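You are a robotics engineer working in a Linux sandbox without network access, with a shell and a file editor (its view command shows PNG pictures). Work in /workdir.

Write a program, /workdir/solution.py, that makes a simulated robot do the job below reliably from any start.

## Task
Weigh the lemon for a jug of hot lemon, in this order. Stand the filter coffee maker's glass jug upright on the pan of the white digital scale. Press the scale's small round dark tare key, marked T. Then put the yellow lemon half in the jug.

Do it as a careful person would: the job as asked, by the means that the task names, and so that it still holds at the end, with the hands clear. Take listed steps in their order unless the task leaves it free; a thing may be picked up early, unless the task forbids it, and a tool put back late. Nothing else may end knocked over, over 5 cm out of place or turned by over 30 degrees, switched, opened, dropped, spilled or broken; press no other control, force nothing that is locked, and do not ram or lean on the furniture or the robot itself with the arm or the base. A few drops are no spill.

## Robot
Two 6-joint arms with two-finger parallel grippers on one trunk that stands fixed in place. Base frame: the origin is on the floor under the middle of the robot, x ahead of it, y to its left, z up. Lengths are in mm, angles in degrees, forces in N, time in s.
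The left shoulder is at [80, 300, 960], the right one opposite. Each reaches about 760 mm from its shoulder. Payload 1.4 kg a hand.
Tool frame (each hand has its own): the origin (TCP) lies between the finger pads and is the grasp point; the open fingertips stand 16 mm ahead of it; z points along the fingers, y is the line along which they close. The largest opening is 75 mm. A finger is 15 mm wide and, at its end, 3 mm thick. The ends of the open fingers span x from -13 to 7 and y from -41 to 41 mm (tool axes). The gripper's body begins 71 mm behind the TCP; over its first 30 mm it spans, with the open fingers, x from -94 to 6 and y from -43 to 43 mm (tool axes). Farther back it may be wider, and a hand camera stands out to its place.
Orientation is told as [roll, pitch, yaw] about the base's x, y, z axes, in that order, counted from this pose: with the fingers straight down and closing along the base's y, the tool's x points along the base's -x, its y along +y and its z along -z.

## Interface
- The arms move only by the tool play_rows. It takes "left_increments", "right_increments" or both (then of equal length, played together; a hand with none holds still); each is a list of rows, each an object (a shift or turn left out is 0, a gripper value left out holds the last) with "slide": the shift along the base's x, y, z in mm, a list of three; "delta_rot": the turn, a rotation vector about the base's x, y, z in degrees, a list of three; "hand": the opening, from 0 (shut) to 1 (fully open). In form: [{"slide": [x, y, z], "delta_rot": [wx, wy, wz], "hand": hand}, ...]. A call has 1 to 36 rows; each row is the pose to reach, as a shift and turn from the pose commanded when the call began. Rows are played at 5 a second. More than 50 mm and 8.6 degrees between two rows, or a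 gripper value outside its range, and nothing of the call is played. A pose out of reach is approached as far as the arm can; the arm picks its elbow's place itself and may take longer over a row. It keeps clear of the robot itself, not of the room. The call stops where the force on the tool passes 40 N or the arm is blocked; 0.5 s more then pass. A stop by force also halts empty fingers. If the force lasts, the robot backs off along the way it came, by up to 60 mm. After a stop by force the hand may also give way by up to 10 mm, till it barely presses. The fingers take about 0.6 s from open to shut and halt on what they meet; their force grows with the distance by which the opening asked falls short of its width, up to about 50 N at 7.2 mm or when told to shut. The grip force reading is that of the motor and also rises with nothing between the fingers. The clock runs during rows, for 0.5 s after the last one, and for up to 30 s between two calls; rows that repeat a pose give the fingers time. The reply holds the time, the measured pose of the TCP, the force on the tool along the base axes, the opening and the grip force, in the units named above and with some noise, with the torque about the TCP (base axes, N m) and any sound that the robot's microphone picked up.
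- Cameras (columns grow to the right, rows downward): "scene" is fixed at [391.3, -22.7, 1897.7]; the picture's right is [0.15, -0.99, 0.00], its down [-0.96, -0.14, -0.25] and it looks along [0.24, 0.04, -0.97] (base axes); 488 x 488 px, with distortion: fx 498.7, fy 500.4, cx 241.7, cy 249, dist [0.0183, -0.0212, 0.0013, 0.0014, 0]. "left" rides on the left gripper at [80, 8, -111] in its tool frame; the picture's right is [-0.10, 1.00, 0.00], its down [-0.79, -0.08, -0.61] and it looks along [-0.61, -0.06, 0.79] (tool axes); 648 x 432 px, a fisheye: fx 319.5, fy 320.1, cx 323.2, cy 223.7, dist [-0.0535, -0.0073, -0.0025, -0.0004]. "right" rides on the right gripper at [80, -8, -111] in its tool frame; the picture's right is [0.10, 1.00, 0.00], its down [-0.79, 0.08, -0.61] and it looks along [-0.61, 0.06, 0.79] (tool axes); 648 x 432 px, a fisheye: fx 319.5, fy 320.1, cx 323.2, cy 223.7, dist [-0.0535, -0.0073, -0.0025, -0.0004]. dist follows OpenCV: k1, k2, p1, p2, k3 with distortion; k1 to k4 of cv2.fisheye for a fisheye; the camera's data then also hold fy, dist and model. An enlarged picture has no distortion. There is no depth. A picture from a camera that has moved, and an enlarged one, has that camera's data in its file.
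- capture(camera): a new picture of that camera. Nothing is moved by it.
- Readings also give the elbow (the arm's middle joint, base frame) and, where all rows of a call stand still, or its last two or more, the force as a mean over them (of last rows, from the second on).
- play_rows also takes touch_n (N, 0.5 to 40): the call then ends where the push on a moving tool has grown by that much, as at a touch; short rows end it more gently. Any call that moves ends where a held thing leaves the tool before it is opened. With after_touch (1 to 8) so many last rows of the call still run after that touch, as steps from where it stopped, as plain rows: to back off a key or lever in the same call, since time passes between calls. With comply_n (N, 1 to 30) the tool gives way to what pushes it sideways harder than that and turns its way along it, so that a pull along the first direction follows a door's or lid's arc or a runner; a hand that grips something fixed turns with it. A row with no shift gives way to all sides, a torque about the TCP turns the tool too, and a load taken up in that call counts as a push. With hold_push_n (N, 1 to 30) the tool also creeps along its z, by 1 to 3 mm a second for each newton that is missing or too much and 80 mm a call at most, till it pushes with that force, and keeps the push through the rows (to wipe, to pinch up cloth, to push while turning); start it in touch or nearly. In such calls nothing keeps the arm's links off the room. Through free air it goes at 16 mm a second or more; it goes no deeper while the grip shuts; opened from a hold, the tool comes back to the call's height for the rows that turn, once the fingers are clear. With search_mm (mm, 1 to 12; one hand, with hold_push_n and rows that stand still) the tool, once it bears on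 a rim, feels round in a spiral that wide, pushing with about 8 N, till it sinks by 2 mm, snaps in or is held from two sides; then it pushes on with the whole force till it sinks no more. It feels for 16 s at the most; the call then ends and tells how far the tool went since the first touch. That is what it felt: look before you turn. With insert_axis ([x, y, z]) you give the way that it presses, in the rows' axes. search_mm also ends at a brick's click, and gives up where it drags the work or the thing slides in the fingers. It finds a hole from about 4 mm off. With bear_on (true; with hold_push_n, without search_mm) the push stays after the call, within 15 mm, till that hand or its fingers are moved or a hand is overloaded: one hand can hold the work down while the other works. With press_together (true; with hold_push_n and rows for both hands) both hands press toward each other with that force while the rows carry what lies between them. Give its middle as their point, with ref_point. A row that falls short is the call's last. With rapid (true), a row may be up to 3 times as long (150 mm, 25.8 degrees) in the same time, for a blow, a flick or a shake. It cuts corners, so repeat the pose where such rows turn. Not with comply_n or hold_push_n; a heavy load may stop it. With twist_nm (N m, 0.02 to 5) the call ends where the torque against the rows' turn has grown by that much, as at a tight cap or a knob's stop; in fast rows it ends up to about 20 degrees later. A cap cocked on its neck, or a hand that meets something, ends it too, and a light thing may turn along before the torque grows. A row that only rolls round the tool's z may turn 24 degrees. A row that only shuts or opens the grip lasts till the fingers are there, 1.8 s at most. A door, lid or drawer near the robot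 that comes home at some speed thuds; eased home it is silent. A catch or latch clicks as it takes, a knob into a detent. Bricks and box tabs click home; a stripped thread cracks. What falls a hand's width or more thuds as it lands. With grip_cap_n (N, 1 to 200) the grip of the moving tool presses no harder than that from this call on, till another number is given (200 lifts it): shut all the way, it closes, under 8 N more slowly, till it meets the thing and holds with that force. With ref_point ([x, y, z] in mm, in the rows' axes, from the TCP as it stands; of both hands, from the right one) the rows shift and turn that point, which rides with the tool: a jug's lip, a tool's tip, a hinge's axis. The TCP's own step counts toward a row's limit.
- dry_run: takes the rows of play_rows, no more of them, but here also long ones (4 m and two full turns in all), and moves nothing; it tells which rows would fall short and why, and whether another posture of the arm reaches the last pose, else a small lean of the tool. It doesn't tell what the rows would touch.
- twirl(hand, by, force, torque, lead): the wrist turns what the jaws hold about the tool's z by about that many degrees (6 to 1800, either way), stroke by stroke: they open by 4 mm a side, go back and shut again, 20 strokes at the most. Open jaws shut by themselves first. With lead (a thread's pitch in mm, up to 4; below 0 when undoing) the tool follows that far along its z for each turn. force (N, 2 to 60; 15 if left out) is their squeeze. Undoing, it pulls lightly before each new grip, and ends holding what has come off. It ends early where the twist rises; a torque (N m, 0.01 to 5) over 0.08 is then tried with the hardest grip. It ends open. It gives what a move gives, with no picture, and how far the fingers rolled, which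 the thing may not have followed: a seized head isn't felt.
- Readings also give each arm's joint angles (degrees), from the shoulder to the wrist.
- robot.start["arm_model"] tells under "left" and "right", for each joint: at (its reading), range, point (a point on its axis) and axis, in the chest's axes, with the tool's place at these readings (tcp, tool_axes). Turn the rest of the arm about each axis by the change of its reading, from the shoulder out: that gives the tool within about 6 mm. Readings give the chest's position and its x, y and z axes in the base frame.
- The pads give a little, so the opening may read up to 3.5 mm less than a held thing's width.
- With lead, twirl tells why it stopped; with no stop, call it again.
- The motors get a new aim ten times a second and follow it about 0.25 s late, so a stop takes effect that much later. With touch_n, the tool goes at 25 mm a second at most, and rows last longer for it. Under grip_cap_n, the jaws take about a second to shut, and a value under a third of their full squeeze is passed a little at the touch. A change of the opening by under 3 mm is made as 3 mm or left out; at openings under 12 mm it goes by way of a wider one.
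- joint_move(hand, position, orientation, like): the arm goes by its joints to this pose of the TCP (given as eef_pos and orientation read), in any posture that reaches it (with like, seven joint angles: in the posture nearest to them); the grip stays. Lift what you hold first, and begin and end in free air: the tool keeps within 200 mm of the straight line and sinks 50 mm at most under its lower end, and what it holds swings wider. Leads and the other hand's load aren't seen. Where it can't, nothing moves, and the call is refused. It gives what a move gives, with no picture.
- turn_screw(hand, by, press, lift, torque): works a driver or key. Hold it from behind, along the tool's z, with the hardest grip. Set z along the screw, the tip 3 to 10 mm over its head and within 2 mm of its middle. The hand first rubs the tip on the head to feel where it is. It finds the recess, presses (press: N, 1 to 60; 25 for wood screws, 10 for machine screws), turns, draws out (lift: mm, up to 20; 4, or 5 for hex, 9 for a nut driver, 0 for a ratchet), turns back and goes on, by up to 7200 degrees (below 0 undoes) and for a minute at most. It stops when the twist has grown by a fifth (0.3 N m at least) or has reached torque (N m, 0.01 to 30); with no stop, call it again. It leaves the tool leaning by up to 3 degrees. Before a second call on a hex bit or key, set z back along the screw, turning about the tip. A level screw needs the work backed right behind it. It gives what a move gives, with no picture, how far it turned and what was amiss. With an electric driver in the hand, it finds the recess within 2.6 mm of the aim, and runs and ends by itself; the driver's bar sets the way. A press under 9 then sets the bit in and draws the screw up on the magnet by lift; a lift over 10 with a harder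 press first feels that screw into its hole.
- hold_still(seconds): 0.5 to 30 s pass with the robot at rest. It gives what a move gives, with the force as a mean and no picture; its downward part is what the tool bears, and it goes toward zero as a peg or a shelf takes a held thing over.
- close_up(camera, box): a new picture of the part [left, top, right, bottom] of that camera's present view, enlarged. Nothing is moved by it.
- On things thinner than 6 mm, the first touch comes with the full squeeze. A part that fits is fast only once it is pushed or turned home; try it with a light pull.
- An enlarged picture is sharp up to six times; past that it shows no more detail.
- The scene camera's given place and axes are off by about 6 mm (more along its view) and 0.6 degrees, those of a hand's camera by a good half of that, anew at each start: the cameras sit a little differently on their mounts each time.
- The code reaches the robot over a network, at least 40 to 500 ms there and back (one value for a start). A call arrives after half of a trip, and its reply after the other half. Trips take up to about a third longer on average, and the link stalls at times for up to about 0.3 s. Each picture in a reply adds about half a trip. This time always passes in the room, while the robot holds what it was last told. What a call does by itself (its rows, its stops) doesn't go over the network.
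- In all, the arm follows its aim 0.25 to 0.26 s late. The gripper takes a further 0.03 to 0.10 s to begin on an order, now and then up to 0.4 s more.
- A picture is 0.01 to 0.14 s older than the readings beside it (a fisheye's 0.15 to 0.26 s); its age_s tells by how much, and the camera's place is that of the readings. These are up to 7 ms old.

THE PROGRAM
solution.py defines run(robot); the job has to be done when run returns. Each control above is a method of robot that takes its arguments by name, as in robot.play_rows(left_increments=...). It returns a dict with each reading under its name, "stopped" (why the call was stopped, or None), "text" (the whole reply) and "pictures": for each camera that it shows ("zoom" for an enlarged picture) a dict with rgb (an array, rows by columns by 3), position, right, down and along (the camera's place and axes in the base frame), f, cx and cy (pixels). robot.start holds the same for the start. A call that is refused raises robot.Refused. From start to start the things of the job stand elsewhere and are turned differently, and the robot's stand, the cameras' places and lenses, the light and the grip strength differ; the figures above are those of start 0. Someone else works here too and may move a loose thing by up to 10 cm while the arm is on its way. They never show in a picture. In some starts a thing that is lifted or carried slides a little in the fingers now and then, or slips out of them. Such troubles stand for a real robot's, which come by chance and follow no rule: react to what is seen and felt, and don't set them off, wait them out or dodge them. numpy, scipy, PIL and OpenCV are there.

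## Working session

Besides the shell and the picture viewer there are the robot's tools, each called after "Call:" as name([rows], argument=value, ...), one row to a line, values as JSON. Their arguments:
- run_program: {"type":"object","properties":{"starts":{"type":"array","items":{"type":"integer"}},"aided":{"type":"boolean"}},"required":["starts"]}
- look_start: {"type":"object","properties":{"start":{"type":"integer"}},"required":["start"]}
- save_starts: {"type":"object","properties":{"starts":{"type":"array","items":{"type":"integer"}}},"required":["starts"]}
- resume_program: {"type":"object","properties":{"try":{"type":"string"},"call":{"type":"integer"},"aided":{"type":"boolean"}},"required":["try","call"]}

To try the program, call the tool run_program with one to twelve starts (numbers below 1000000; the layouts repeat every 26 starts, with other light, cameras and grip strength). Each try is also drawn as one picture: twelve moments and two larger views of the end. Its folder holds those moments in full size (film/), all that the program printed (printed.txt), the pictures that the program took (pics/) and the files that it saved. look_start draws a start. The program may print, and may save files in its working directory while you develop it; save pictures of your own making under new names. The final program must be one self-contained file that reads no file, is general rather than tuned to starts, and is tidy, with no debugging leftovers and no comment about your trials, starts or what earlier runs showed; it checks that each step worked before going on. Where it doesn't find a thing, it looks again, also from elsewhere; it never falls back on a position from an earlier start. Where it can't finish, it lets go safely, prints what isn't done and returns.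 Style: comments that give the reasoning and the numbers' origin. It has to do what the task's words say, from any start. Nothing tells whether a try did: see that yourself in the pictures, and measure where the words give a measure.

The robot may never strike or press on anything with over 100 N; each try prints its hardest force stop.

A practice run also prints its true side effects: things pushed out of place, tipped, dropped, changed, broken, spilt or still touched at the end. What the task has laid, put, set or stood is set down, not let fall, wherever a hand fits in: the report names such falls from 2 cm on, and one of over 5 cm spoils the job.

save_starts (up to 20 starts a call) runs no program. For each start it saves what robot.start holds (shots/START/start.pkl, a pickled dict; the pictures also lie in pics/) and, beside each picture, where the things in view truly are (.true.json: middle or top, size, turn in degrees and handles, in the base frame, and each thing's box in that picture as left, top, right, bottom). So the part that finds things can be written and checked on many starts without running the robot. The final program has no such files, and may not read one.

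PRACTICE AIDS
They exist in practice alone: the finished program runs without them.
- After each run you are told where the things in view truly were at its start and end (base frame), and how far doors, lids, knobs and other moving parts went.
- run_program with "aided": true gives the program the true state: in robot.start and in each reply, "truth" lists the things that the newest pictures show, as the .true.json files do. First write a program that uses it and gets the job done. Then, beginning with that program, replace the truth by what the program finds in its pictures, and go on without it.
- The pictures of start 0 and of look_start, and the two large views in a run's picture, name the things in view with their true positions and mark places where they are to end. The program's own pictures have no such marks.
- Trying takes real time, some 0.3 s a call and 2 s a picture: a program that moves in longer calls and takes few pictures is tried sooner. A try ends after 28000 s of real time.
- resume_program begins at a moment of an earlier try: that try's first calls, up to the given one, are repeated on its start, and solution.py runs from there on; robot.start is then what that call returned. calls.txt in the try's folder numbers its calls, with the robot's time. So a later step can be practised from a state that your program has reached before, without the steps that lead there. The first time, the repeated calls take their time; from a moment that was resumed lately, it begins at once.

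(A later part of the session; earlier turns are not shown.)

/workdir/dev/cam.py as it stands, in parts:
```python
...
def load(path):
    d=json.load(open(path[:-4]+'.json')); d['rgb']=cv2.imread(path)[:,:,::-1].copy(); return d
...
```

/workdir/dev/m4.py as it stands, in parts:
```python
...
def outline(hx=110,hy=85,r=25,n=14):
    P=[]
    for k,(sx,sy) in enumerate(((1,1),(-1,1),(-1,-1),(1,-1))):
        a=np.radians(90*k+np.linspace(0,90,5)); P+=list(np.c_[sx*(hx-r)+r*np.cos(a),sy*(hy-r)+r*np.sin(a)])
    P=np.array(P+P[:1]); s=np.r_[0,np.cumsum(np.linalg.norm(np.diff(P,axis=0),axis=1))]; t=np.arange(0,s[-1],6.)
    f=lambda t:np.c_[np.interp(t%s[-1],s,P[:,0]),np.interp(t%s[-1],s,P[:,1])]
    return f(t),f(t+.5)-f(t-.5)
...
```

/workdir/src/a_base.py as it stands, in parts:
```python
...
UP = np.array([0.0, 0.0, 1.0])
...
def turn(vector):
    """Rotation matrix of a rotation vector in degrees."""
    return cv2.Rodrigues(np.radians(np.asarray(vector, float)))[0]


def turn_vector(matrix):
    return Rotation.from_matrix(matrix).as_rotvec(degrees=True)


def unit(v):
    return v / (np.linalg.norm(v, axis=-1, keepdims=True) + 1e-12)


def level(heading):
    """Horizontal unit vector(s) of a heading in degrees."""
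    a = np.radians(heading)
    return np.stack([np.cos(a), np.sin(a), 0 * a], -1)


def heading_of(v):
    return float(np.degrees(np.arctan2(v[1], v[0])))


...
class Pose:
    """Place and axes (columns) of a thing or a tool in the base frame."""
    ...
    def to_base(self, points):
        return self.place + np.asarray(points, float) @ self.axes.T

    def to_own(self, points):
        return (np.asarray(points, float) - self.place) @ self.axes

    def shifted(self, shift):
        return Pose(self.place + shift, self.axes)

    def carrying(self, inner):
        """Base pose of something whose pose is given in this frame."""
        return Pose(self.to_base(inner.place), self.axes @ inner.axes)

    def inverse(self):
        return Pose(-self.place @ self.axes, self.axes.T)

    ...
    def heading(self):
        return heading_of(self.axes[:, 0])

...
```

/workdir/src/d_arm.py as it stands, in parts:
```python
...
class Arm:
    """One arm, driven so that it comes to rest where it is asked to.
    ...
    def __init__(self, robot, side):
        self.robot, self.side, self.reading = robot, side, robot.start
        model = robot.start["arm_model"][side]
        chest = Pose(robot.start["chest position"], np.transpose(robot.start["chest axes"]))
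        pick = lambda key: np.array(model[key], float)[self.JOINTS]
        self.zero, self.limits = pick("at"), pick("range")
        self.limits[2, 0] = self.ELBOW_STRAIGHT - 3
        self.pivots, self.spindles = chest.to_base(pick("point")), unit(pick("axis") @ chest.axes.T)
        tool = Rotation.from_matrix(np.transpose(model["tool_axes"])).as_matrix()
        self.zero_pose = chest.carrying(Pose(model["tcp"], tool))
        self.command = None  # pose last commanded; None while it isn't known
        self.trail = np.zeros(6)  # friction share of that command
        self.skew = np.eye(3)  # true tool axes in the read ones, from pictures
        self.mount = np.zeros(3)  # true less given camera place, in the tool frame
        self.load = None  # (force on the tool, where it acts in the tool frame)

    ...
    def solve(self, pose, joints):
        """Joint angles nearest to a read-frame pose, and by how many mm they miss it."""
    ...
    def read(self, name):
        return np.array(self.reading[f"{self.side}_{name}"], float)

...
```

View /workdir/dev/a.png

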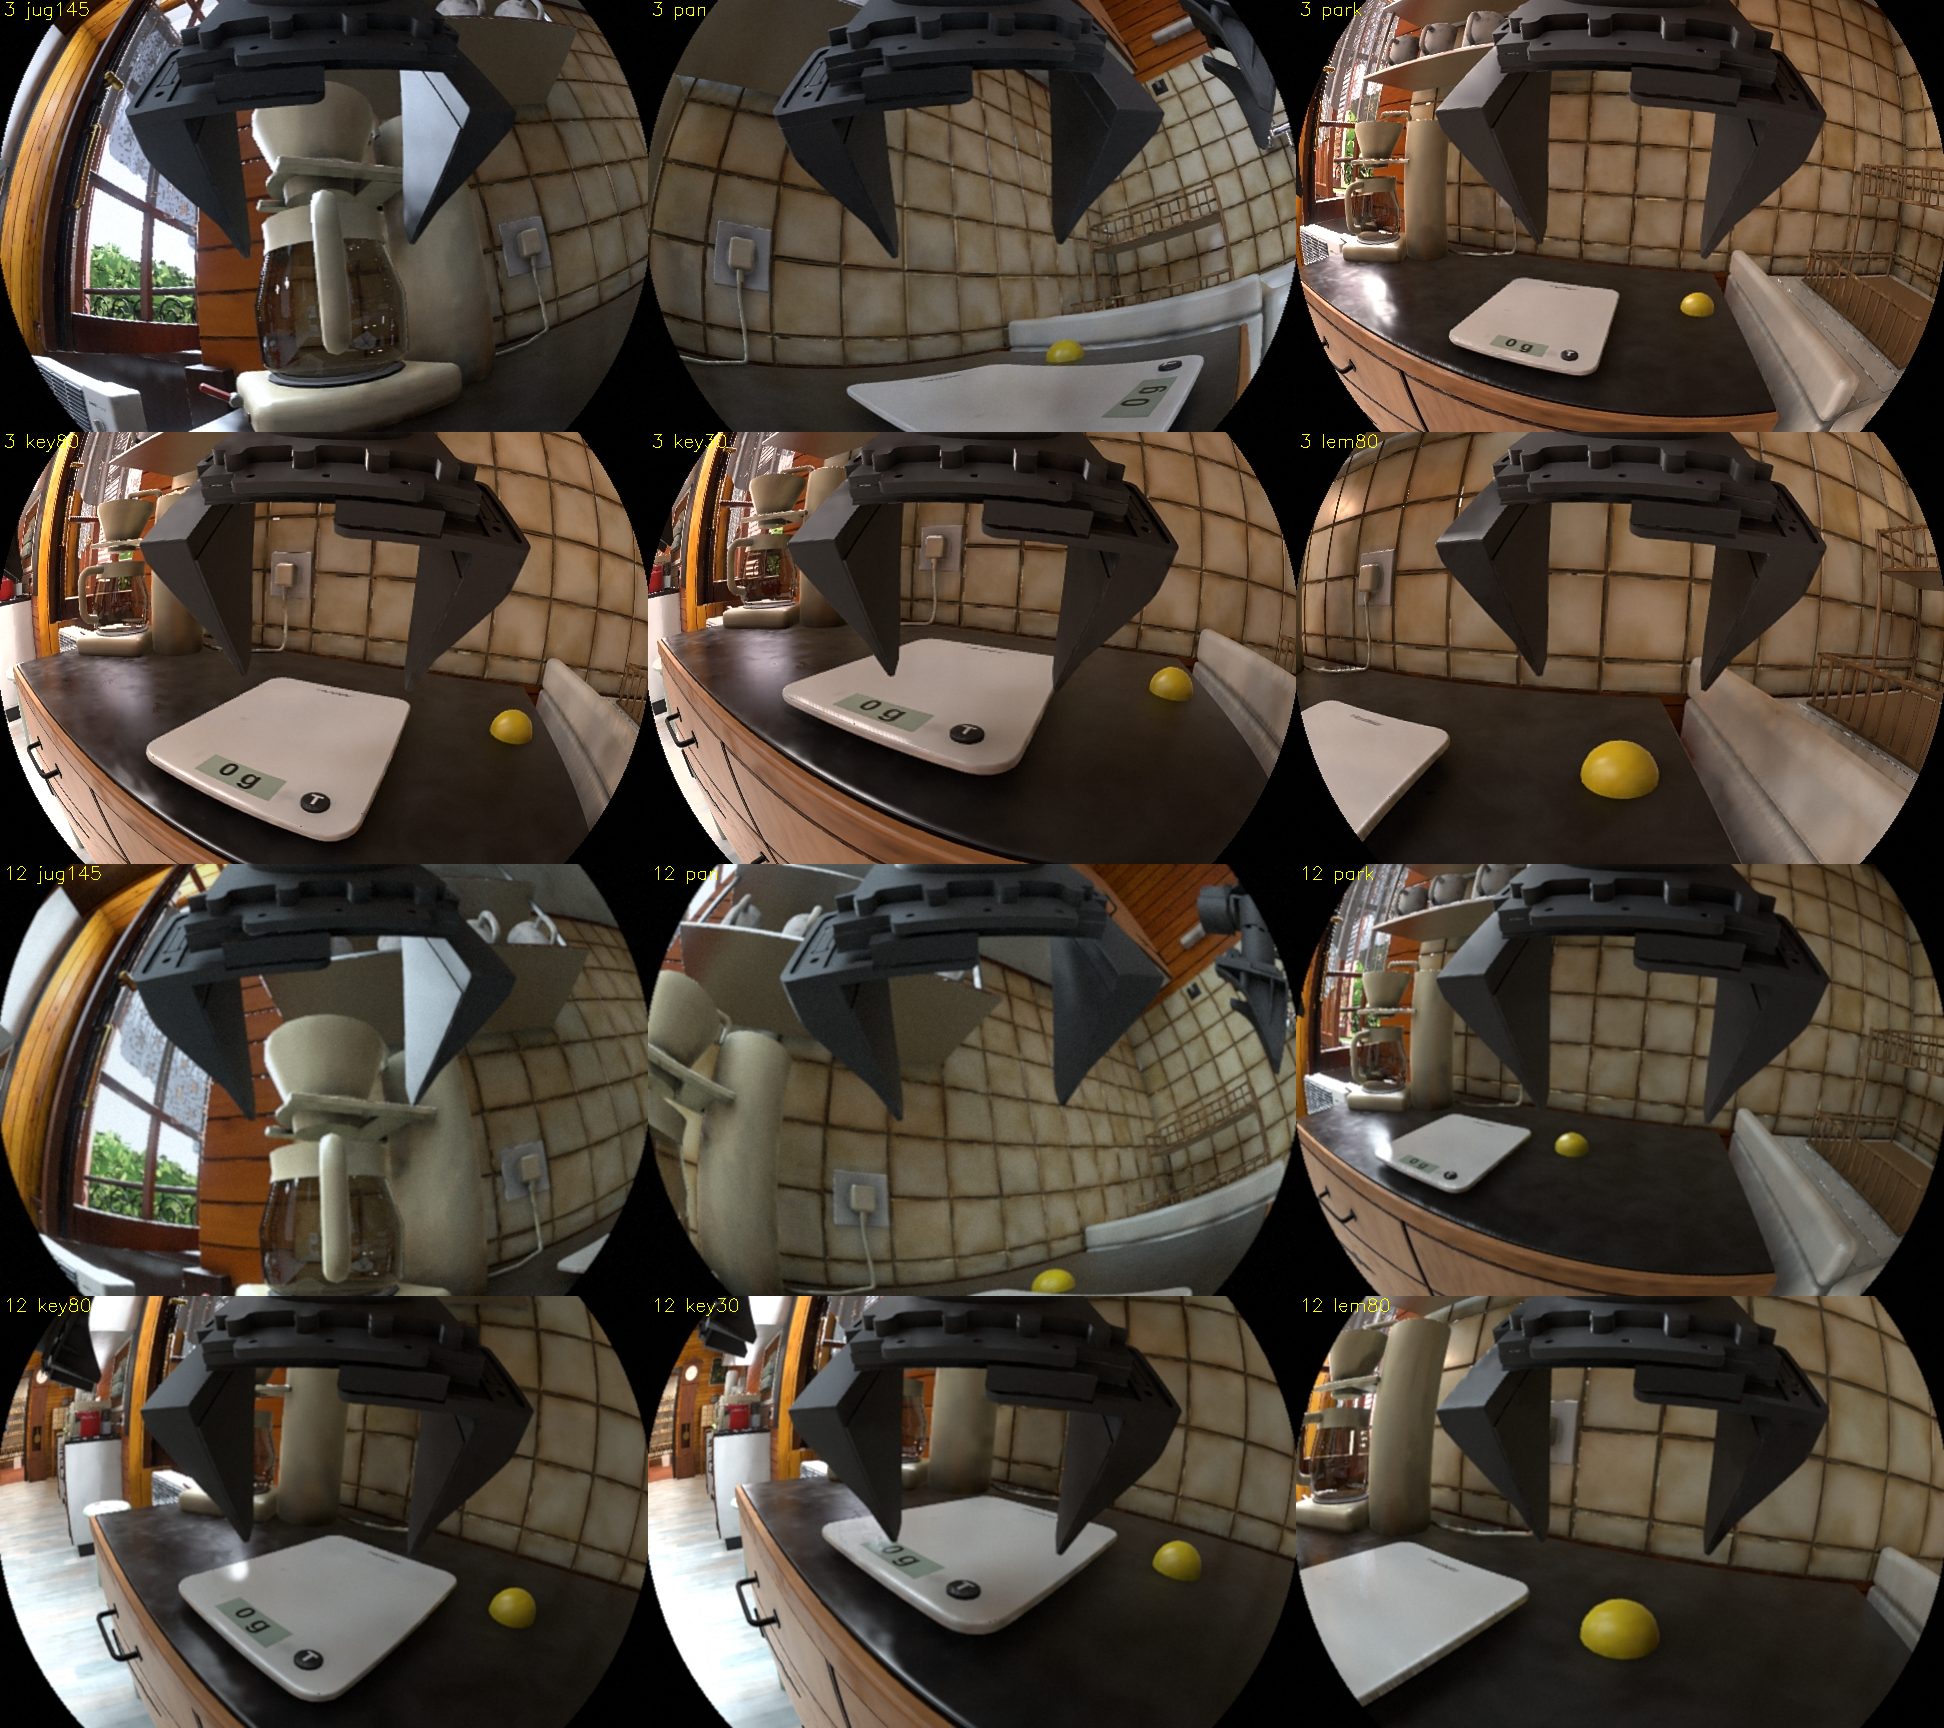

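View /workdir/dev/b.png

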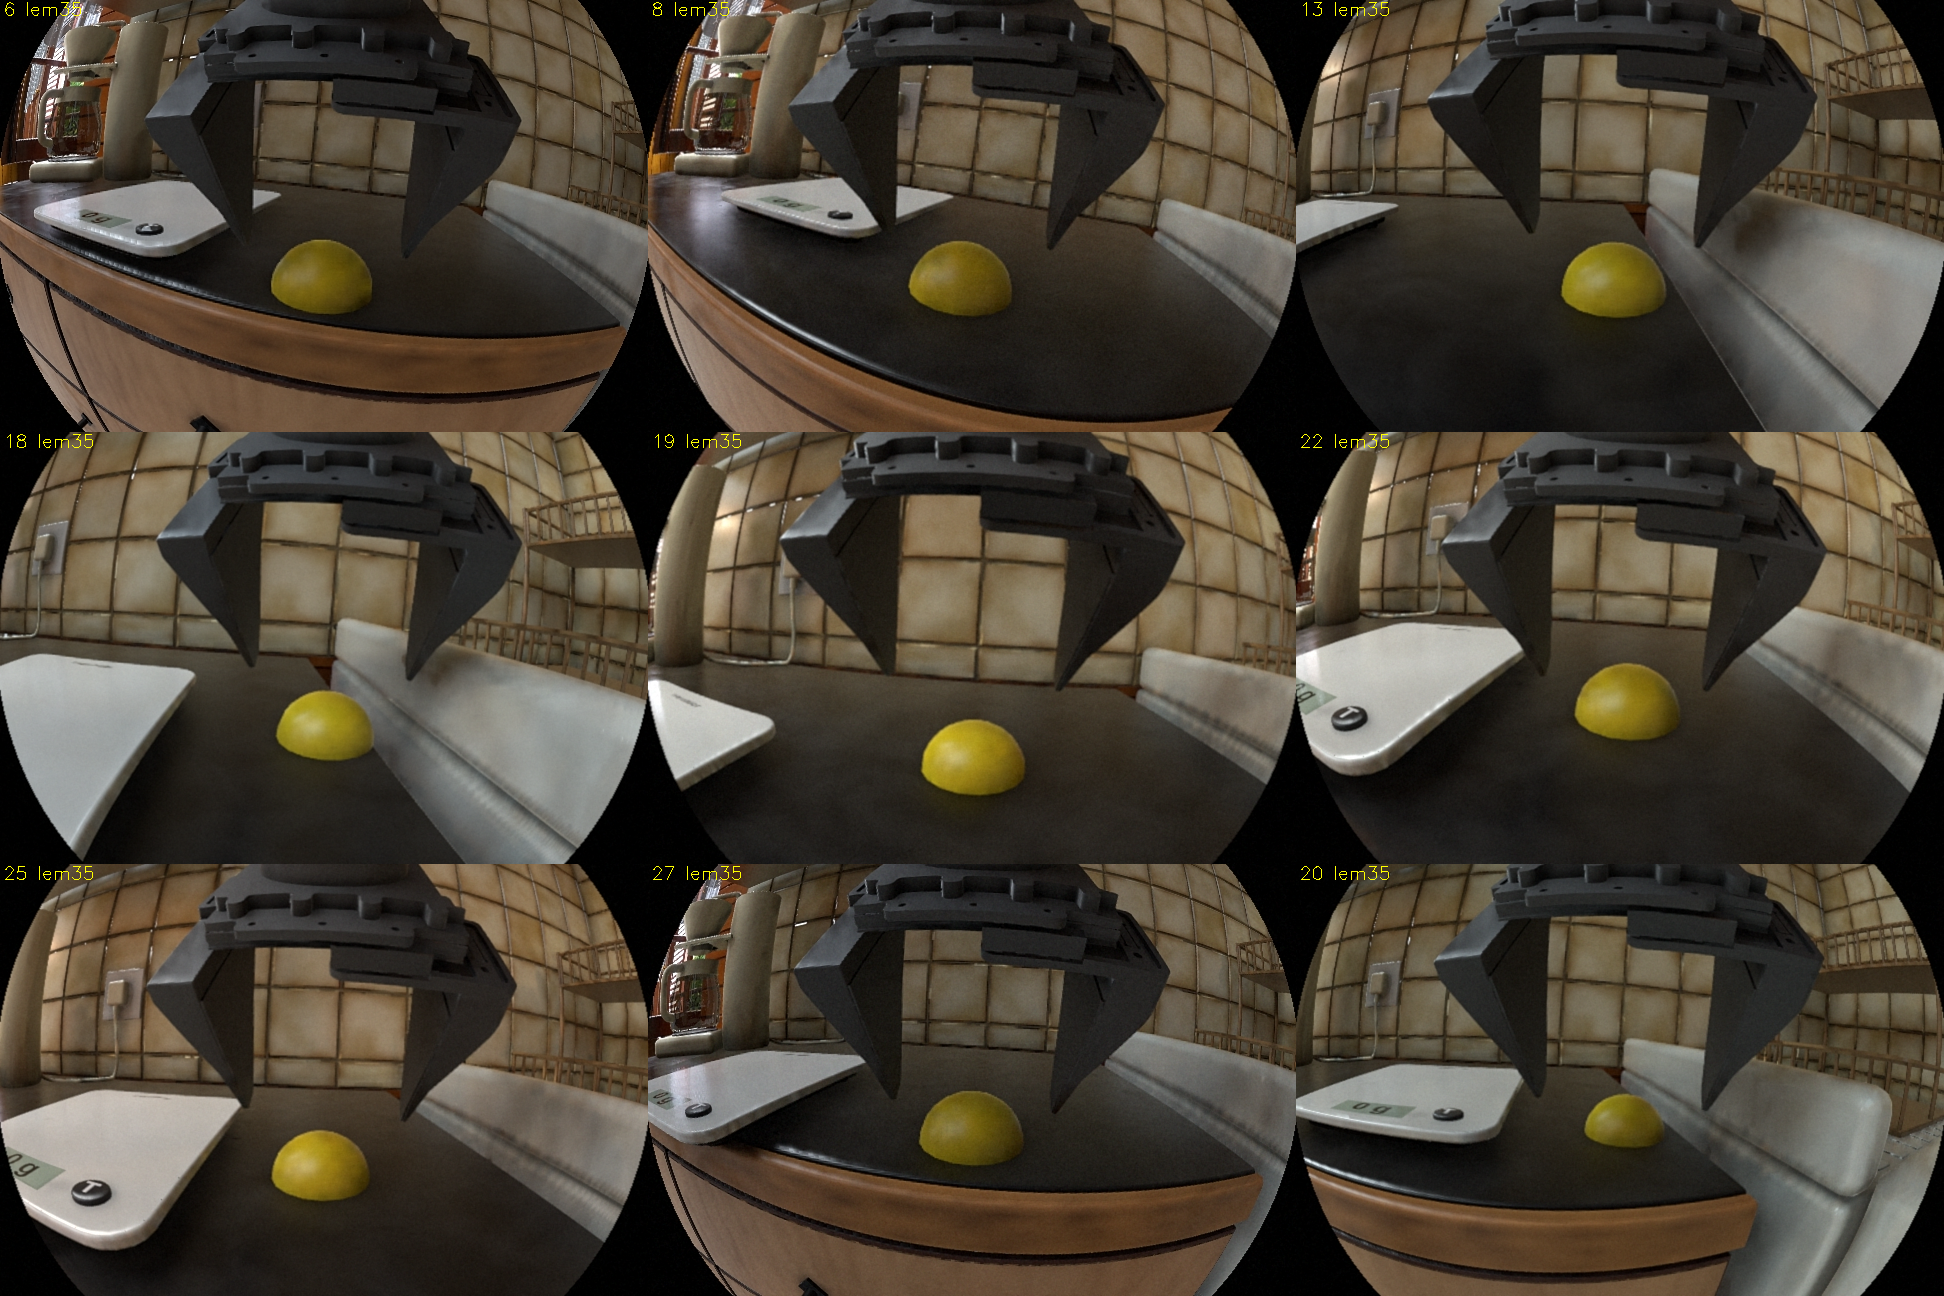

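```bash
cd /workdir && cat > dev/t0.py <<'E'
import pickle,numpy as np,json,glob
for s in range(26):
    st=json.load(open(glob.glob(f'shots/{s}/pics/*scene*.true.json')[0]))
    th=st if isinstance(st,list) else st.get('things',st)
    T={t['name']:t for t in th}
    d=T.get('corner cupboard second drawer',{}).get('centre'); l=T.get('lemon half',{}); sc=T.get('kitchen scale',{})
    print(s,d,l.get('centre'),l.get('size'),sc.get('centre'),sc.get('size'),T.get('coffee jug',{}).get('size'))
E
python3 dev/t0.py; ls runs/009_start0/pics runs/006_start0/pics runs/005_start0/pics | grep png | tr '\n' ' '; cat dev/m6.py | head -30
```

```text
0 [643.0, -250.0, 678.0] [717.0, -300.0, 803.0] [53.0, 53.0, 26.0] [660.0, -48.0, 799.0] [170.0, 220.0, 18.0] [177.0, 122.0, 128.0]
1 [643.0, -250.0, 678.0] [563.0, -288.0, 803.0] [53.0, 53.0, 26.0] [588.0, -100.0, 799.0] [170.0, 220.0, 18.0] [177.0, 122.0, 128.0]
2 [643.0, -250.0, 678.0] [644.0, -383.0, 803.0] [53.0, 53.0, 26.0] [660.0, -147.0, 799.0] [170.0, 220.0, 18.0] [177.0, 122.0, 128.0]
3 [593.0, -250.0, 678.0] [710.0, -395.0, 803.0] [53.0, 53.0, 26.0] [610.0, -190.0, 799.0] [170.0, 220.0, 18.0] [177.0, 122.0, 128.0]
4 [643.0, -250.0, 678.0] [692.0, -211.0, 803.0] [53.0, 53.0, 26.0] [660.0, -61.0, 799.0] [170.0, 220.0, 18.0] [177.0, 122.0, 128.0]
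5 [643.0, -300.0, 678.0] [669.0, -362.0, 803.0] [53.0, 53.0, 26.0] [660.0, -208.0, 799.0] [170.0, 220.0, 18.0] [177.0, 122.0, 128.0]
6 [693.0, -250.0, 678.0] [603.0, -258.0, 803.0] [53.0, 53.0, 26.0] [680.0, -100.0, 799.0] [170.0, 220.0, 18.0] [177.0, 122.0, 128.0]
7 [643.0, -300.0, 678.0] [654.0, -458.0, 803.0] [53.0, 53.0, 26.0] [627.0, -150.0, 799.0] [170.0, 220.0, 18.0] [177.0, 122.0, 128.0]
8 [593.0, -250.0, 678.0] [548.0, -249.0, 803.0] [53.0, 53.0, 26.0] [660.0, -100.0, 799.0] [170.0, 220.0, 18.0] [177.0, 122.0, 128.0]
9 [643.0, -250.0, 678.0] [672.0, -377.0, 803.0] [53.0, 53.0, 26.0] [660.0, -169.0, 799.0] [170.0, 220.0, 18.0] [177.0, 122.0, 128.0]
10 [643.0, -250.0, 678.0] [694.0, -329.0, 803.0] [53.0, 53.0, 26.0] [660.0, -156.0, 799.0] [170.0, 220.0, 18.0] [177.0, 122.0, 128.0]
11 [643.0, -250.0, 678.0] [626.0, -358.0, 803.0] [53.0, 53.0, 26.0] [599.0, -100.0, 799.0] [170.0, 220.0, 18.0] [177.0, 122.0, 128.0]
12 [593.0, -250.0, 678.0] [711.0, -194.0, 803.0] [53.0, 53.0, 26.0] [610.0, -42.0, 799.0] [170.0, 220.0, 18.0] [177.0, 122.0, 128.0]
13 [643.0, -250.0, 678.0] [643.0, -416.0, 803.0] [53.0, 53.0, 26.0] [660.0, -129.0, 799.0] [170.0, 220.0, 18.0] [177.0, 122.0, 128.0]
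14 [643.0, -250.0, 678.0] [680.0, -377.0, 803.0] [53.0, 53.0, 26.0] [660.0, -176.0, 799.0] [170.0, 220.0, 18.0] [177.0, 122.0, 128.0]
15 [693.0, -250.0, 678.0] [648.0, -387.0, 803.0] [53.0, 53.0, 26.0] [676.0, -100.0, 799.0] [170.0, 220.0, 18.0] [177.0, 122.0, 128.0]
16 [643.0, -250.0, 678.0] [548.0, -414.0, 803.0] [53.0, 53.0, 26.0] [660.0, -252.0, 799.0] [170.0, 220.0, 18.0] [177.0, 122.0, 128.0]
17 [643.0, -300.0, 678.0] [661.0, -430.0, 803.0] [53.0, 53.0, 26.0] [660.0, -235.0, 799.0] [170.0, 220.0, 18.0] [177.0, 122.0, 128.0]
18 [643.0, -300.0, 678.0] [700.0, -477.0, 803.0] [53.0, 53.0, 26.0] [660.0, -312.0, 799.0] [170.0, 220.0, 18.0] [177.0, 122.0, 128.0]
19 [643.0, -250.0, 678.0] [721.0, -284.0, 803.0] [53.0, 53.0, 26.0] [596.0, -100.0, 799.0] [170.0, 220.0, 18.0] [177.0, 122.0, 128.0]
20 [643.0, -300.0, 678.0] [560.0, -447.0, 803.0] [53.0, 53.0, 26.0] [660.0, -302.0, 799.0] [170.0, 220.0, 18.0] [177.0, 122.0, 128.0]
21 [643.0, -250.0, 678.0] [550.0, -253.0, 803.0] [53.0, 53.0, 26.0] [614.0, -100.0, 799.0] [170.0, 220.0, 18.0] [177.0, 122.0, 128.0]
22 [693.0, -250.0, 678.0] [707.0, -328.0, 803.0] [53.0, 53.0, 26.0] [710.0, -173.0, 799.0] [170.0, 220.0, 18.0] [177.0, 122.0, 128.0]
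23 [593.0, -250.0, 678.0] [703.0, -306.0, 803.0] [53.0, 53.0, 26.0] [610.0, -51.0, 799.0] [170.0, 220.0, 18.0] [177.0, 122.0, 128.0]
24 [643.0, -250.0, 678.0] [551.0, -233.0, 803.0] [53.0, 53.0, 26.0] [617.0, -100.0, 799.0] [170.0, 220.0, 18.0] [177.0, 122.0, 128.0]
25 [693.0, -300.0, 678.0] [700.0, -385.0, 803.0] [53.0, 53.0, 26.0] [710.0, -241.0, 799.0] [170.0, 220.0, 18.0] [177.0, 122.0, 128.0]
000_left.png 000_right.png 000_scene.png 002_left.png 005_left.png 008_left.png 011_left.png 013_left.png 015_left.png 018_left.png 020_left.png 021_zoom.png 024_left.png 026_left.png 029_left.png 030_zoom.png 032_left.png 033_zoom.png 036_right.png 037_zoom.png 039_right.png 040_zoom.png 041_zoom.png 045_right.png 048_right.png 051_right.png 052_zoom.png 055_zoom.png 057_right.png 058_zoom.png 061_right.png 064_right.png 067_right.png 070_right.png 072_right.png 075_right.png 078_right.png 079_zoom.png 082_right.png 083_zoom.png 085_right.png 088_right.png 090_zoom.png 071_right.png 073_right.png 075_right.png 078_right.png 080_right.png 083_right.png 089_right.png 091_right.png 094_right.png 098_zoom.png import sys; sys.path.insert(0,'dev')
from kin import *; from cam import *
np.set_printoptions(precision=2,suppress=True,linewidth=160)
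def jac(A,q):
    p,R=A.fk(q);J=[]
    for j in A.J:
        d=q.copy();d[j]+=.01;a,b=A.fk(d);J.append(np.r_[(a-p)/1000,Rot.from_matrix(b@R.T).as_rotvec()]/np.radians(.01))
    return np.array(J).T
for s in range(3):
    log=pickle.load(open(f'runs/007_start{s}/log.pkl','rb')); S=pickle.load(open(f'shots/{s}/start.pkl','rb'))
    for H in ('right','left'):
        A=Arm(S['arm_model'][H]);E=[];T=[]
        for h,p,R,r,tag in log:
            if h!=H: continue
            q=np.array(r[H+'_joint angles']); pm=np.array(r[H+'_eef_pos']);Rm=rpy2R(r[H+'_orientation']);J=jac(A,q)
            E.append(np.linalg.solve(J,np.r_[(p-pm)/1000,Rot.from_matrix(R@Rm.T).as_rotvec()]))
            T.append(-J.T@np.r_[r.get(H+'_mean force',r[H+'_wrist_force']),r[H+'_wrist_torque']])
        E=np.array(E);T=np.array(T);E-=E.mean(0);T-=T.mean(0)
        print(s,H,'k',(E*T).sum(0)/(E*E).sum(0),'corr',np.array([np.corrcoef(E[:,j],T[:,j])[0,1] for j in range(6)]))
# fingertips in the tool frame, as each start's camera data place them
ims=[]
for s in range(24):
    S=pickle.load(open(f'shots/{s}/start.pkl','rb')); H='right'; c=Cam(S['pictures'][H]); T=np.array(S[H+'_eef_pos']);R=rpy2R(S[H+'_orientation'])
    if s<4: print((c.pos-T)@R,c.f,c.c,S[H+'_grip_width'])
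    row=[]
    for y in (-39,39):
        u=c.proj(T+R@[2,y,16]); im=cv2.getRectSubPix(c.rgb,(40,40),tuple(u)); im=cv2.resize(im,None,fx=3,fy=3); cv2.drawMarker(im,(60,60),(0,255,0),0,8); row.append(im)
    ims.append(np.hstack(row))
cv2.imwrite('dev/a.png',np.vstack([np.hstack(ims[k:k+6]) for k in range(0,24,6)])[:,:,::-1])
```

```bash
cd /workdir && cat > dev/v3.py <<'E'
import sys,cv2,numpy as np
out=sys.argv[1];T=[]
for f in sys.argv[2:]:
    im=cv2.imread(f); im=cv2.resize(im,(648,432)) if 'zoom' in f else im[::-1,::-1].copy(); cv2.putText(im,f[5:8]+f[-14:],(3,15),0,.6,(0,255,255),1); T.append(im)
while len(T)%3:T.append(T[0]*0)
cv2.imwrite(out,np.vstack([np.hstack(T[r:r+3]) for r in range(0,len(T),3)]))
E
python3 dev/v3.py dev/a.png runs/005_start0/pics/{013,020,029}_left.png runs/005_start0/pics/036_right.png runs/006_start0/pics/{045,057}_right.png runs/009_start0/pics/{080,083,089}_right.png
```

```text
(no output)
```

View /workdir/dev/a.png

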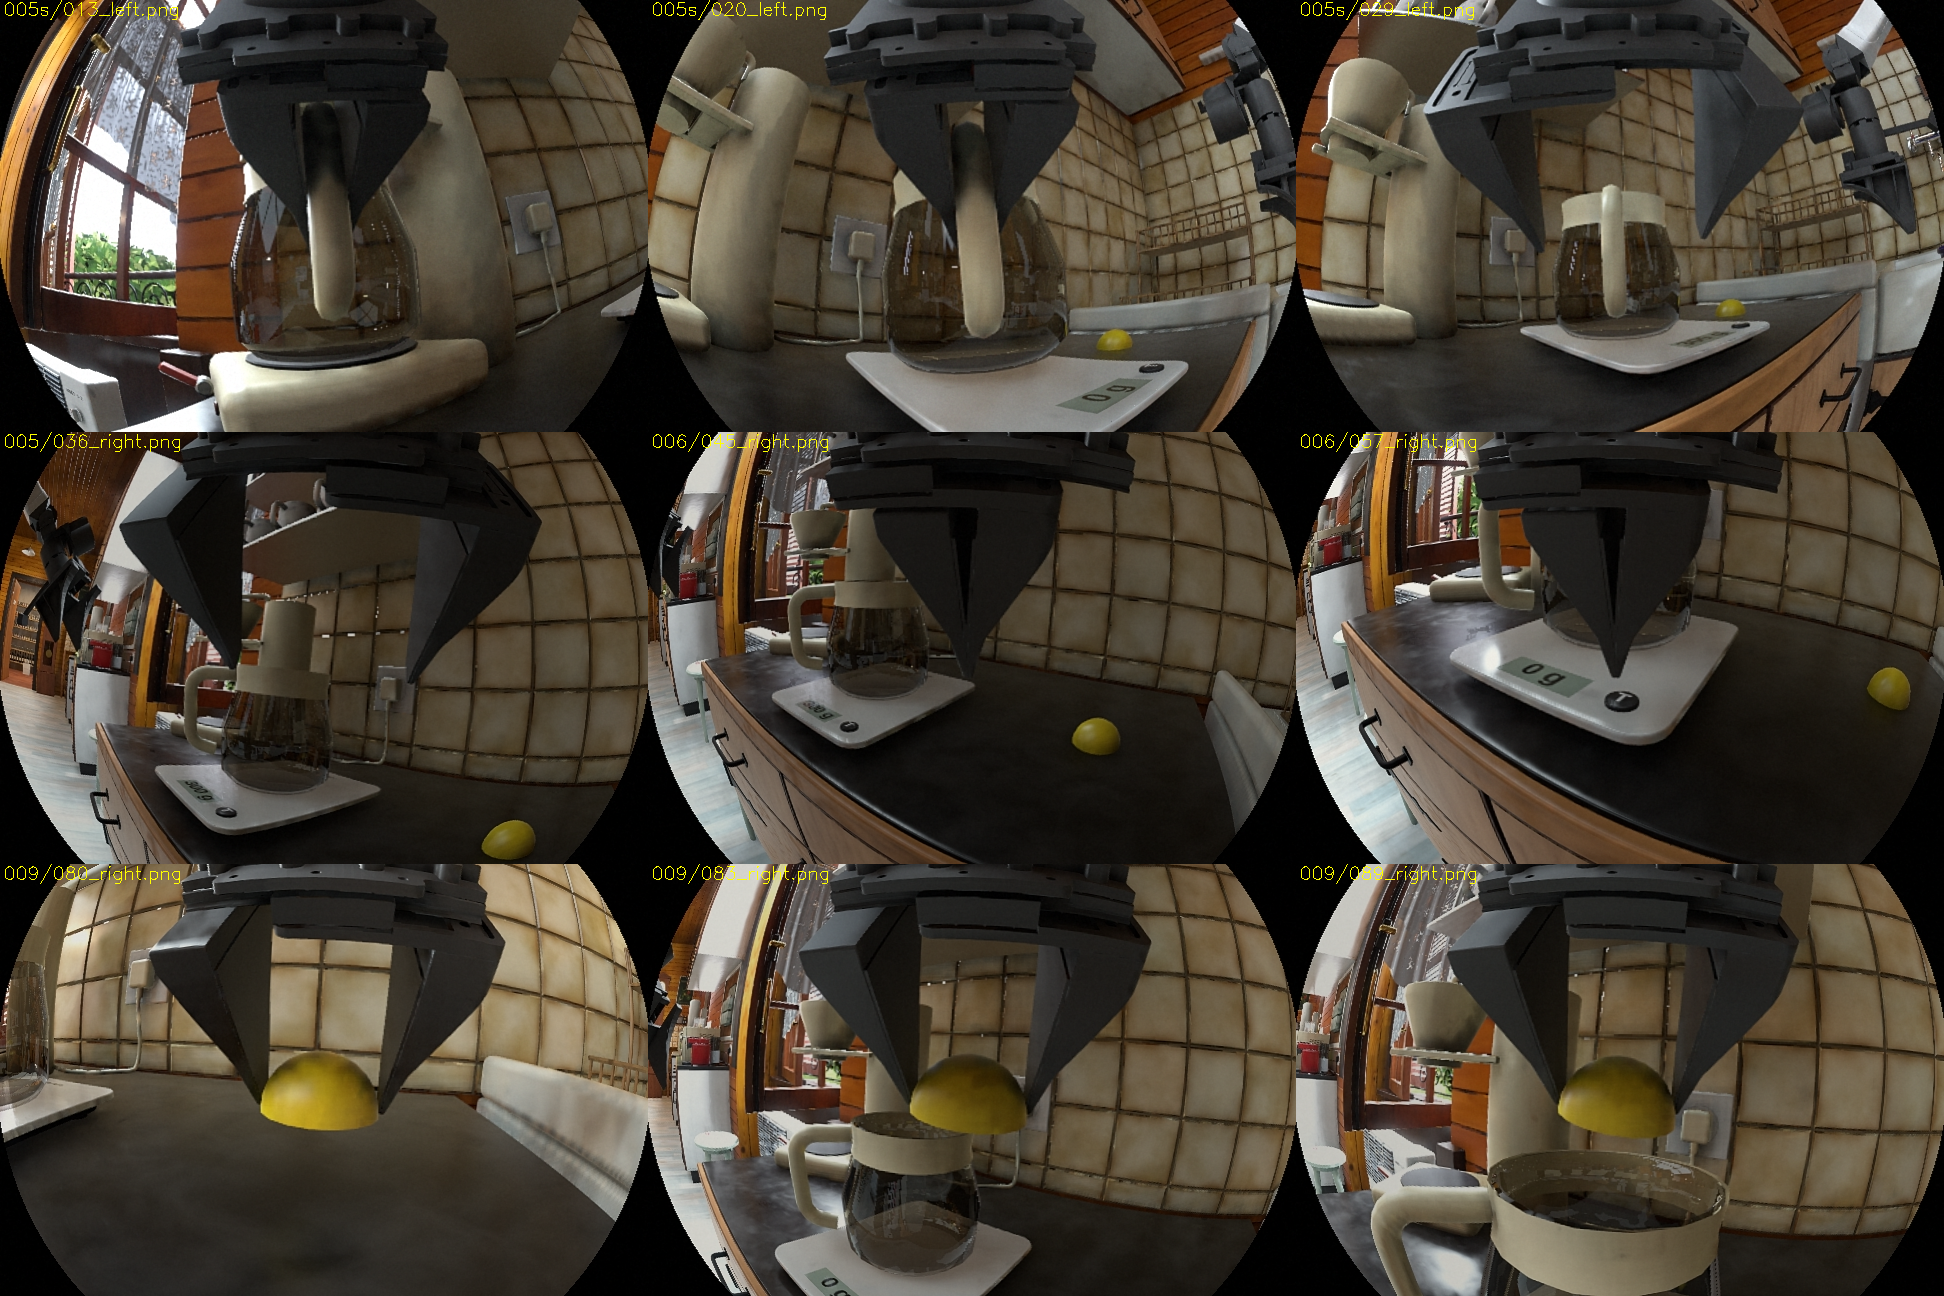

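```bash
cd /workdir && cat > src/b_things.py <<'E'


# ---------------------------------------------------------------- the things
# Sizes are in mm, measured on pictures of the things. An outline function
# gives, for an eye in the thing's own frame, the edges seen from there.

COUNTER = 790.0  # height of the worktop; only where searches are centred

# Scale: origin in the middle of its top, x from the display toward the back.
SCALE_HALF = np.array([110.0, 85.0])
SCALE_HEIGHT = 18.0
PAN = np.array([18.0, 0.0, 0.0])  # middle of the 140 x 146 weighing area
KEY = np.array([-86.0, -55.0, 3.0])  # middle of the tare key's top
KEY_RADIUS = 9.2
DISPLAY = np.array([-85.4, 0.0, 0.0])
DISPLAY_HALF = np.array([12.0, 30.0])

# Jug: origin in the middle of its foot, x from the handle toward the spout.
JUG_HEIGHT = 128.0
JUG_RADIUS = 61.0
COLLAR_RADIUS, COLLAR_FOOT = 51.5, 99.0
MOUTH_RADIUS = 47.0
GLASS = np.array([[60, 8], [61, 56], [50.5, 99]], float)  # radius, height
HANDLE = np.array([[54, 115], [88, 113], [98, 108], [102.5, 95], [100, 60],
                   [97, 40], [90, 33], [68, 30]], float)  # its middle line, likewise
HANDLE_RADIUS = 7.5

# Lemon half: origin in the middle of its cut face, z through the dome.
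LEMON_RADIUS = 26.5

# Hand: opening, and in the tool frame the corner of the fingertips that is
# lowest when they lean.
FULL_OPENING = 75.0
TIP = np.array([5.0, 0.0, 14.0])


def along(corners, spacing):
    """Evenly spaced points on a polyline."""
    corners = np.asarray(corners, float)
    run = np.r_[0, np.cumsum(np.linalg.norm(np.diff(corners, axis=0), axis=1))]
    at = np.linspace(0, run[-1], int(run[-1] / spacing) + 2)
    return np.stack([np.interp(at, run, column) for column in corners.T], -1)


def ring(count):
    return level(np.arange(count) * 360 / count)


def edge(points, eye, bright=None):
    """Rows of point, tangent and whether the brighter side is known.

    `bright` points to that side; the tangent is turned so that it tells it.
    """
    tangent = unit(np.gradient(points, axis=0))
    if bright is not None:
        tangent *= np.sign(np.sum(np.cross(tangent, points - eye) * bright, -1))[:, None]
    return np.c_[points, tangent, np.full(len(points), bright is not None)]


def scale_outline(eye):
    corner = 25.0  # radius of the plate's corners; the plate is 5 thick
    arcs = level(np.add.outer(np.arange(4) * 90, np.linspace(0, 90, 6)))
    middles = np.sign(arcs[:, 2]) * np.r_[SCALE_HALF - corner, 0]
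    rim = (middles[:, None] + corner * arcs).reshape(-1, 3)
    rim = along(np.r_[rim, rim[:1]], 8)[:-1]
    outward = np.cross(np.gradient(rim, axis=0), UP)
    rim[:, 2] = np.where(np.sum((eye - rim) * outward, 1) > 0, -5, -0.5)
    spokes = ring(16)
    key = KEY + KEY_RADIUS * spokes
    key[np.sum((eye - key) * spokes, 1) > 0, 2] = 0
    box = np.array([[1, 1, 0], [-1, 1, 0], [-1, -1, 0], [1, -1, 0]]) * np.r_[DISPLAY_HALF, 0]
    sides = [edge(DISPLAY + along([a, b], 8)[1:-1], eye, a + b)
             for a, b in zip(box, np.roll(box, 1, 0))]
    return np.vstack([edge(rim, eye, -outward), edge(key, eye, spokes), *sides])


def jug_outline(eye):
    """The cream collar and handle, and the rim of the dark glass below them."""
    spokes = ring(48)
    facing = spokes @ eye > COLLAR_RADIUS
    top = edge(COLLAR_RADIUS * spokes + JUG_HEIGHT * UP, eye)
    parts = [edge(COLLAR_RADIUS * spokes + COLLAR_FOOT * UP, eye, UP)[facing],
             top if eye[2] > JUG_HEIGHT + 15 else top[facing],
             edge(55 * spokes + UP, eye, -UP)[facing][::2]]
    collar = along([[COLLAR_RADIUS, COLLAR_FOOT + 3], [COLLAR_RADIUS, JUG_HEIGHT - 3]], 6)
    for profile in collar, along(GLASS, 7):
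        radius, height = profile.T
        flare = np.gradient(radius, height)
        # Where the line of sight grazes a turned surface.
        cosine = (radius + flare * (eye[2] - height)) / np.hypot(*eye[:2])
        for side in -1, 1:
            out = level(heading_of(eye) + side * np.degrees(np.arccos(cosine.clip(-1, 1))))
            parts.append(edge(radius[:, None] * out + height[:, None] * UP, eye))
    middle = np.insert(along(HANDLE * [-1, 1], 7), 1, 0, axis=1)
    course, sight = unit(np.gradient(middle, axis=0)), unit(middle - eye)
    across = np.cross(course, sight)
    broadside = np.linalg.norm(across, axis=1) > 0.6
    for side in -1, 1:
        border = middle + side * HANDLE_RADIUS * unit(across)
        parts.append(edge(border, eye, -side * across)[broadside])
    return np.vstack(parts)


def lemon_outline(eye):
    spokes, distance = ring(48), np.linalg.norm(eye)
    sight = eye / distance
    first = unit(np.cross(sight, [0.01, 0, 1]))
    spread = spokes @ np.array([first, np.cross(sight, first), sight])
    sine = LEMON_RADIUS / distance
    dome = LEMON_RADIUS * (np.sqrt(1 - sine ** 2) * spread + sine * sight)
    # The cut's rim is part of the outline where just one face next to it is seen.
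    shows = (spokes @ eye > LEMON_RADIUS) == (eye[2] > 0)
    return np.vstack([edge(dome, eye, -spread)[dome[:, 2] > 1],
                      edge(LEMON_RADIUS * spokes, eye, -spokes)[shows]])
E
cat > src/c_view.py <<'E'


# ---------------------------------------------------------------- pictures

def brightness(rgb):
    """Logarithmic, so that an edge counts the same in light and in shade."""
    return np.log(rgb.mean(2) + 15)


def yellowness(rgb):
    red, green, blue = np.moveaxis(rgb, 2, 0)
    return (np.minimum(red, green) - blue) / (green + 25)


class View:
    """A picture, and the camera that maps the base frame onto it."""

    def __init__(self, picture):
        self.rgb = np.asarray(picture["rgb"], np.float32)
        axes = np.transpose([picture["right"], picture["down"], picture["along"]])
        self.camera = Pose(picture["position"], Rotation.from_matrix(axes).as_matrix())
        self.focal = np.array([picture["f"], picture.get("fy", picture["f"])], float)
        self.centre = np.array([picture["cx"], picture["cy"]], float)
        self.fisheye = picture.get("model") == "fisheye"
        self.lens = np.array(picture.get("dist", np.zeros(5)), float)
        self.size = np.array(self.rgb.shape[1::-1])
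        self.free = np.ones(self.rgb.shape[:2], np.uint8)  # 0 where the own hand is
        self.free[[0, -1]] = self.free[:, [0, -1]] = 0
        if self.fisheye:  # black outside the lens's circle
            rows, columns = np.indices(self.free.shape)
            self.free[np.hypot(columns - self.centre[0], rows - self.centre[1]) > 312] = 0

    def project(self, points):
        x, y, z = np.moveaxis(self.camera.to_own(points), -1, 0)
        if self.fisheye:
            radius = np.hypot(x, y) + 1e-9
            angle = np.minimum(np.arctan2(radius, z), 1.5)
            gain = angle * np.polyval(np.r_[self.lens[3::-1], 1], angle ** 2) / radius
        else:  # the tangential terms come to under half a pixel
            z = np.maximum(z, 1)
            gain = np.polyval(np.r_[self.lens[1::-1], 1], np.minimum((x * x + y * y) / z ** 2, 1)) / z
        return np.stack([x * gain, y * gain], -1) * self.focal + self.centre

    def ray(self, pixels):
        flat = (np.asarray(pixels, float) - self.centre) / self.focal
        seen = np.linalg.norm(flat, axis=-1, keepdims=True) + 1e-9
        terms, true = np.r_[self.lens[3::-1] if self.fisheye else self.lens[1::-1], 1], seen
        for _ in range(8):
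            true = seen / np.polyval(terms, true ** 2)
        angle = true if self.fisheye else np.arctan(true)
        return np.concatenate([flat / seen * np.sin(angle), np.cos(angle)], -1) @ self.camera.axes.T

    def sample(self, image, pixels):
        pixels = np.asarray(pixels, np.float32)
        return cv2.remap(image, pixels[..., 0], pixels[..., 1], cv2.INTER_LINEAR)

    def indices(self, pixels):
        """Rows and columns; what lies outside falls on the border, which isn't free."""
        columns, rows = np.moveaxis(np.rint(pixels).astype(int).clip(0, self.size - 1), -1, 0)
        return rows, columns

    def slopes(self, channel, blur=0.8):
        smooth = cv2.GaussianBlur(channel(self.rgb), (0, 0), blur)
        return np.dstack(np.gradient(smooth)[::-1])

    def edges(self, outline, pose):
        """An outline's points, their pixels, the normals there and which have a bright side."""
        rows = outline(pose.to_own(self.camera.place))
        points = pose.to_base(rows[:, :3])
        pixels = self.project(points)
        tangent = unit(self.project(points + rows[:, 3:6] @ pose.axes.T) - pixels)
        return points, pixels, tangent[:, ::-1] * [1, -1], rows[:, 6] > 0

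    def vertical(self):
        """Which way is up, by the upright edges of the room (tiles, frames, doors).

        Each such edge spans a plane with the eye, and all these planes hold the vertical.
        """
        slopes = self.slopes(brightness, 1.0)
        products = cv2.GaussianBlur(slopes[..., [0, 0, 1]] * slopes[..., [0, 1, 1]], (0, 0), 3)
        xx, xy, yy = np.moveaxis(products, 2, 0)
        straight = np.hypot(xx - yy, 2 * xy)
        free = cv2.erode(self.free, np.ones((11, 11))) > 0
        rows, columns = np.nonzero(free & (straight > 0.8 * (xx + yy)) & (straight > 0.02 ** 2))
        normal = np.arctan2(2 * xy, xx - yy)[rows, columns] / 2
        pixels = np.c_[columns, rows]
        planes = unit(np.cross(self.ray(pixels), self.ray(pixels + np.c_[-np.sin(normal), np.cos(normal)])))
        up = UP
        for width in np.radians([6, 6, 4, 4, 3, 3, 2, 2, 2, 2]):
            weight = 1 / (1 + (planes @ up / width) ** 2) ** 2
            scatter = (planes.T * weight) @ planes + 20 * (np.eye(3) - np.outer(UP, UP))
            up = np.linalg.eigh(scatter)[1][:, 0]
        return up * np.sign(up[2])

    def search(self, outline, guesses, shifts, channel=brightness, slack=2):
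        """The guessed poses, each with the shift that lays it best on edges; best first.

        An edge may be `slack` pixels off. Clutter has edges everywhere, so only
        what exceeds the mean of the surroundings counts.
        """
        slopes = self.slopes(channel, 1.0)
        steep = np.linalg.norm(slopes, axis=2)
        facing = np.tensordot(ring(16)[:, :2].astype(np.float32), slopes / (steep + 1e-6)[..., None], (1, 2))
        maps = facing.clip(0) ** 6 * (steep / 0.04).clip(0, 1)
        maps = np.concatenate([np.maximum(maps, np.roll(maps, 8, 0)), maps])
        maps = [cv2.dilate(each, np.ones((2 * slack + 1,) * 2)) for each in maps]
        maps = np.array([(each - cv2.blur(each, (41, 41))) * self.free for each in maps])
        found = []
        for guess in guesses:
            points, _, normals, sided = self.edges(outline, guess)
            layers = np.rint(np.arctan2(*normals.T[::-1]) * 8 / np.pi).astype(int) % 16 + 16 * sided
            scores = maps[(layers, *self.indices(self.project(points + shifts[:, None])))].mean(1)
            found.append((scores.max(), guess.shifted(shifts[scores.argmax()])))
        return [pose for _, pose in sorted(found, key=lambda each: -each[0])]

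    def fit(self, outline, guess, channel=brightness, tilt=0.3, swivel=30.0):
        """Draw an outline onto the edges near it. Gives the pose and the share that agrees.

        `tilt` and `swivel` are the degrees by which the guess may be off level and heading.
        """
        slopes, pose = self.slopes(channel), guess
        stiffness = np.array([0.01, 0.01, 0.01, 1 / tilt, 1 / tilt, 1 / swivel])
        for reach in 7, 7, 5, 5, 3, 3, 2, 2:
            points, pixels, normals, sided = self.edges(outline, pose)
            steps = np.arange(-reach, reach + 0.1, 0.25)
            crossing = self.sample(slopes, pixels[:, None] + steps[:, None] * normals[:, None])
            rise = np.sum(crossing * normals[:, None], 2)
            rise *= (rise ** 2 / (np.sum(crossing ** 2, 2) + 1e-9)) ** 2  # not edges at an angle
            rise = np.where(sided[:, None], rise, np.abs(rise))
            peaks = (rise >= np.roll(rise, 1, 1)) & (rise >= np.roll(rise, -1, 1))
            peaks[:, [0, -1]] = False
            rise = (rise * peaks / 0.04).clip(0, 1)
            best = np.argmax(rise * np.exp(-(steps / reach) ** 2), 1)
            seen = self.free[self.indices(pixels)]
            offset, trust = steps[best], rise[np.arange(len(best)), best] * seen
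            moves = [*np.eye(3), *(np.radians(np.cross(axis, points - pose.place)) for axis in np.eye(3))]
            jacobian = np.transpose([np.sum((self.project(points + move) - pixels) * normals, 1) for move in moves])
            so_far = np.r_[pose.place - guess.place, turn_vector(pose.axes @ guess.axes.T)]
            change = np.zeros(6)
            for _ in range(6):
                weight = trust / (1 + ((offset - jacobian @ change) / (reach / 3)) ** 2)
                change = np.linalg.solve((jacobian.T * weight) @ jacobian + np.diag(stiffness ** 2),
                                         jacobian.T @ (weight * offset) - stiffness ** 2 * so_far)
            pose = Pose(pose.place + change[:3], turn(change[3:]) @ pose.axes)
        return pose, float(np.sum(weight) / max(np.sum(seen), 0.5 * len(seen)))
E
cat > dev/p.py <<'E'
import pickle,sys,time
for f in 'a_base b_things c_view d_arm'.split(): exec(compile(open(f'/workdir/src/{f}.py').read(),f,'exec'))
np.set_printoptions(precision=1,suppress=True,linewidth=200)
S=[3,6,8,12,13,16,18,19,20,22,25,27]
class Rb: pass
def data(s):
    st,log,mv=pickle.load(open(f'/workdir/runs/010_start{s}/log.pkl','rb')); return st,{t:(side,r,p) for t,side,r,p in log},{t['name']:t for t in st['truth']}
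def arm(st,side,r):
    rb=Rb(); rb.start=st; a=Arm(rb,side); a.reading=r; return a
def draw(v,outline,pose,im=None,col=(255,0,0),k=1):
    if im is None: im=cv2.resize((255*(v.rgb/255)**.75).astype(np.uint8),None,fx=k,fy=k,interpolation=cv2.INTER_CUBIC)
    for u in v.edges(outline,pose)[1]: cv2.circle(im,tuple(int(round(x)) for x in (u+.5)*k-.5),1,col,-1)
    return im
def crop(im,c,w,h): return cv2.getRectSubPix(im,(w,h),(float(round(c[0])),float(round(c[1]))))
def mont(ims,cols,out='/workdir/dev/a.png'):
    ims=list(ims)
    while len(ims)%cols: ims.append(ims[0]*0)
    cv2.imwrite(out,np.vstack([np.hstack(ims[r:r+cols]) for r in range(0,len(ims),cols)])[:,:,::-1])
E
cat > dev/t1.py <<'E'
exec(open('dev/p.py').read())
# mean picture of the fingers warped to planes of the tool frame (mean over starts: mount errors average out)
import glob
Z,X=np.meshgrid(np.arange(-100,30,.2),np.arange(-100,30,.2))
out=[]
for side in ('right',):
  for s in (3,):
    st,L,T=data(s); sd,r,p=L['lem80']; a=arm(st,sd,r); v=View(p); print(a.pose.inverse().carrying(v.camera).place)
    im=cv2.resize((255*(v.rgb/255)**.6).astype(np.uint8),None,fx=3,fy=3,interpolation=cv2.INTER_CUBIC)
    for sg in(-1,1):
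        for P,col in (([[-10,37.5,14],[-50,37.5,-42]],(255,0,0)),([[6,37.5,14],[11,37.5,-42]],(0,255,0)),([[6,40.5,14],[11,60,-60]],(0,0,255))):
            for u in v.project(a.pose.to_base(along(P,3)*[1,sg,1])): cv2.circle(im,tuple(int(x) for x in u*3+1),2,col,-1)
    cv2.imwrite('dev/a.png',im[450:,300:1700,::-1])
E
python3 dev/t1.py
```

```text
[  79.5   -7.  -111.5]
```

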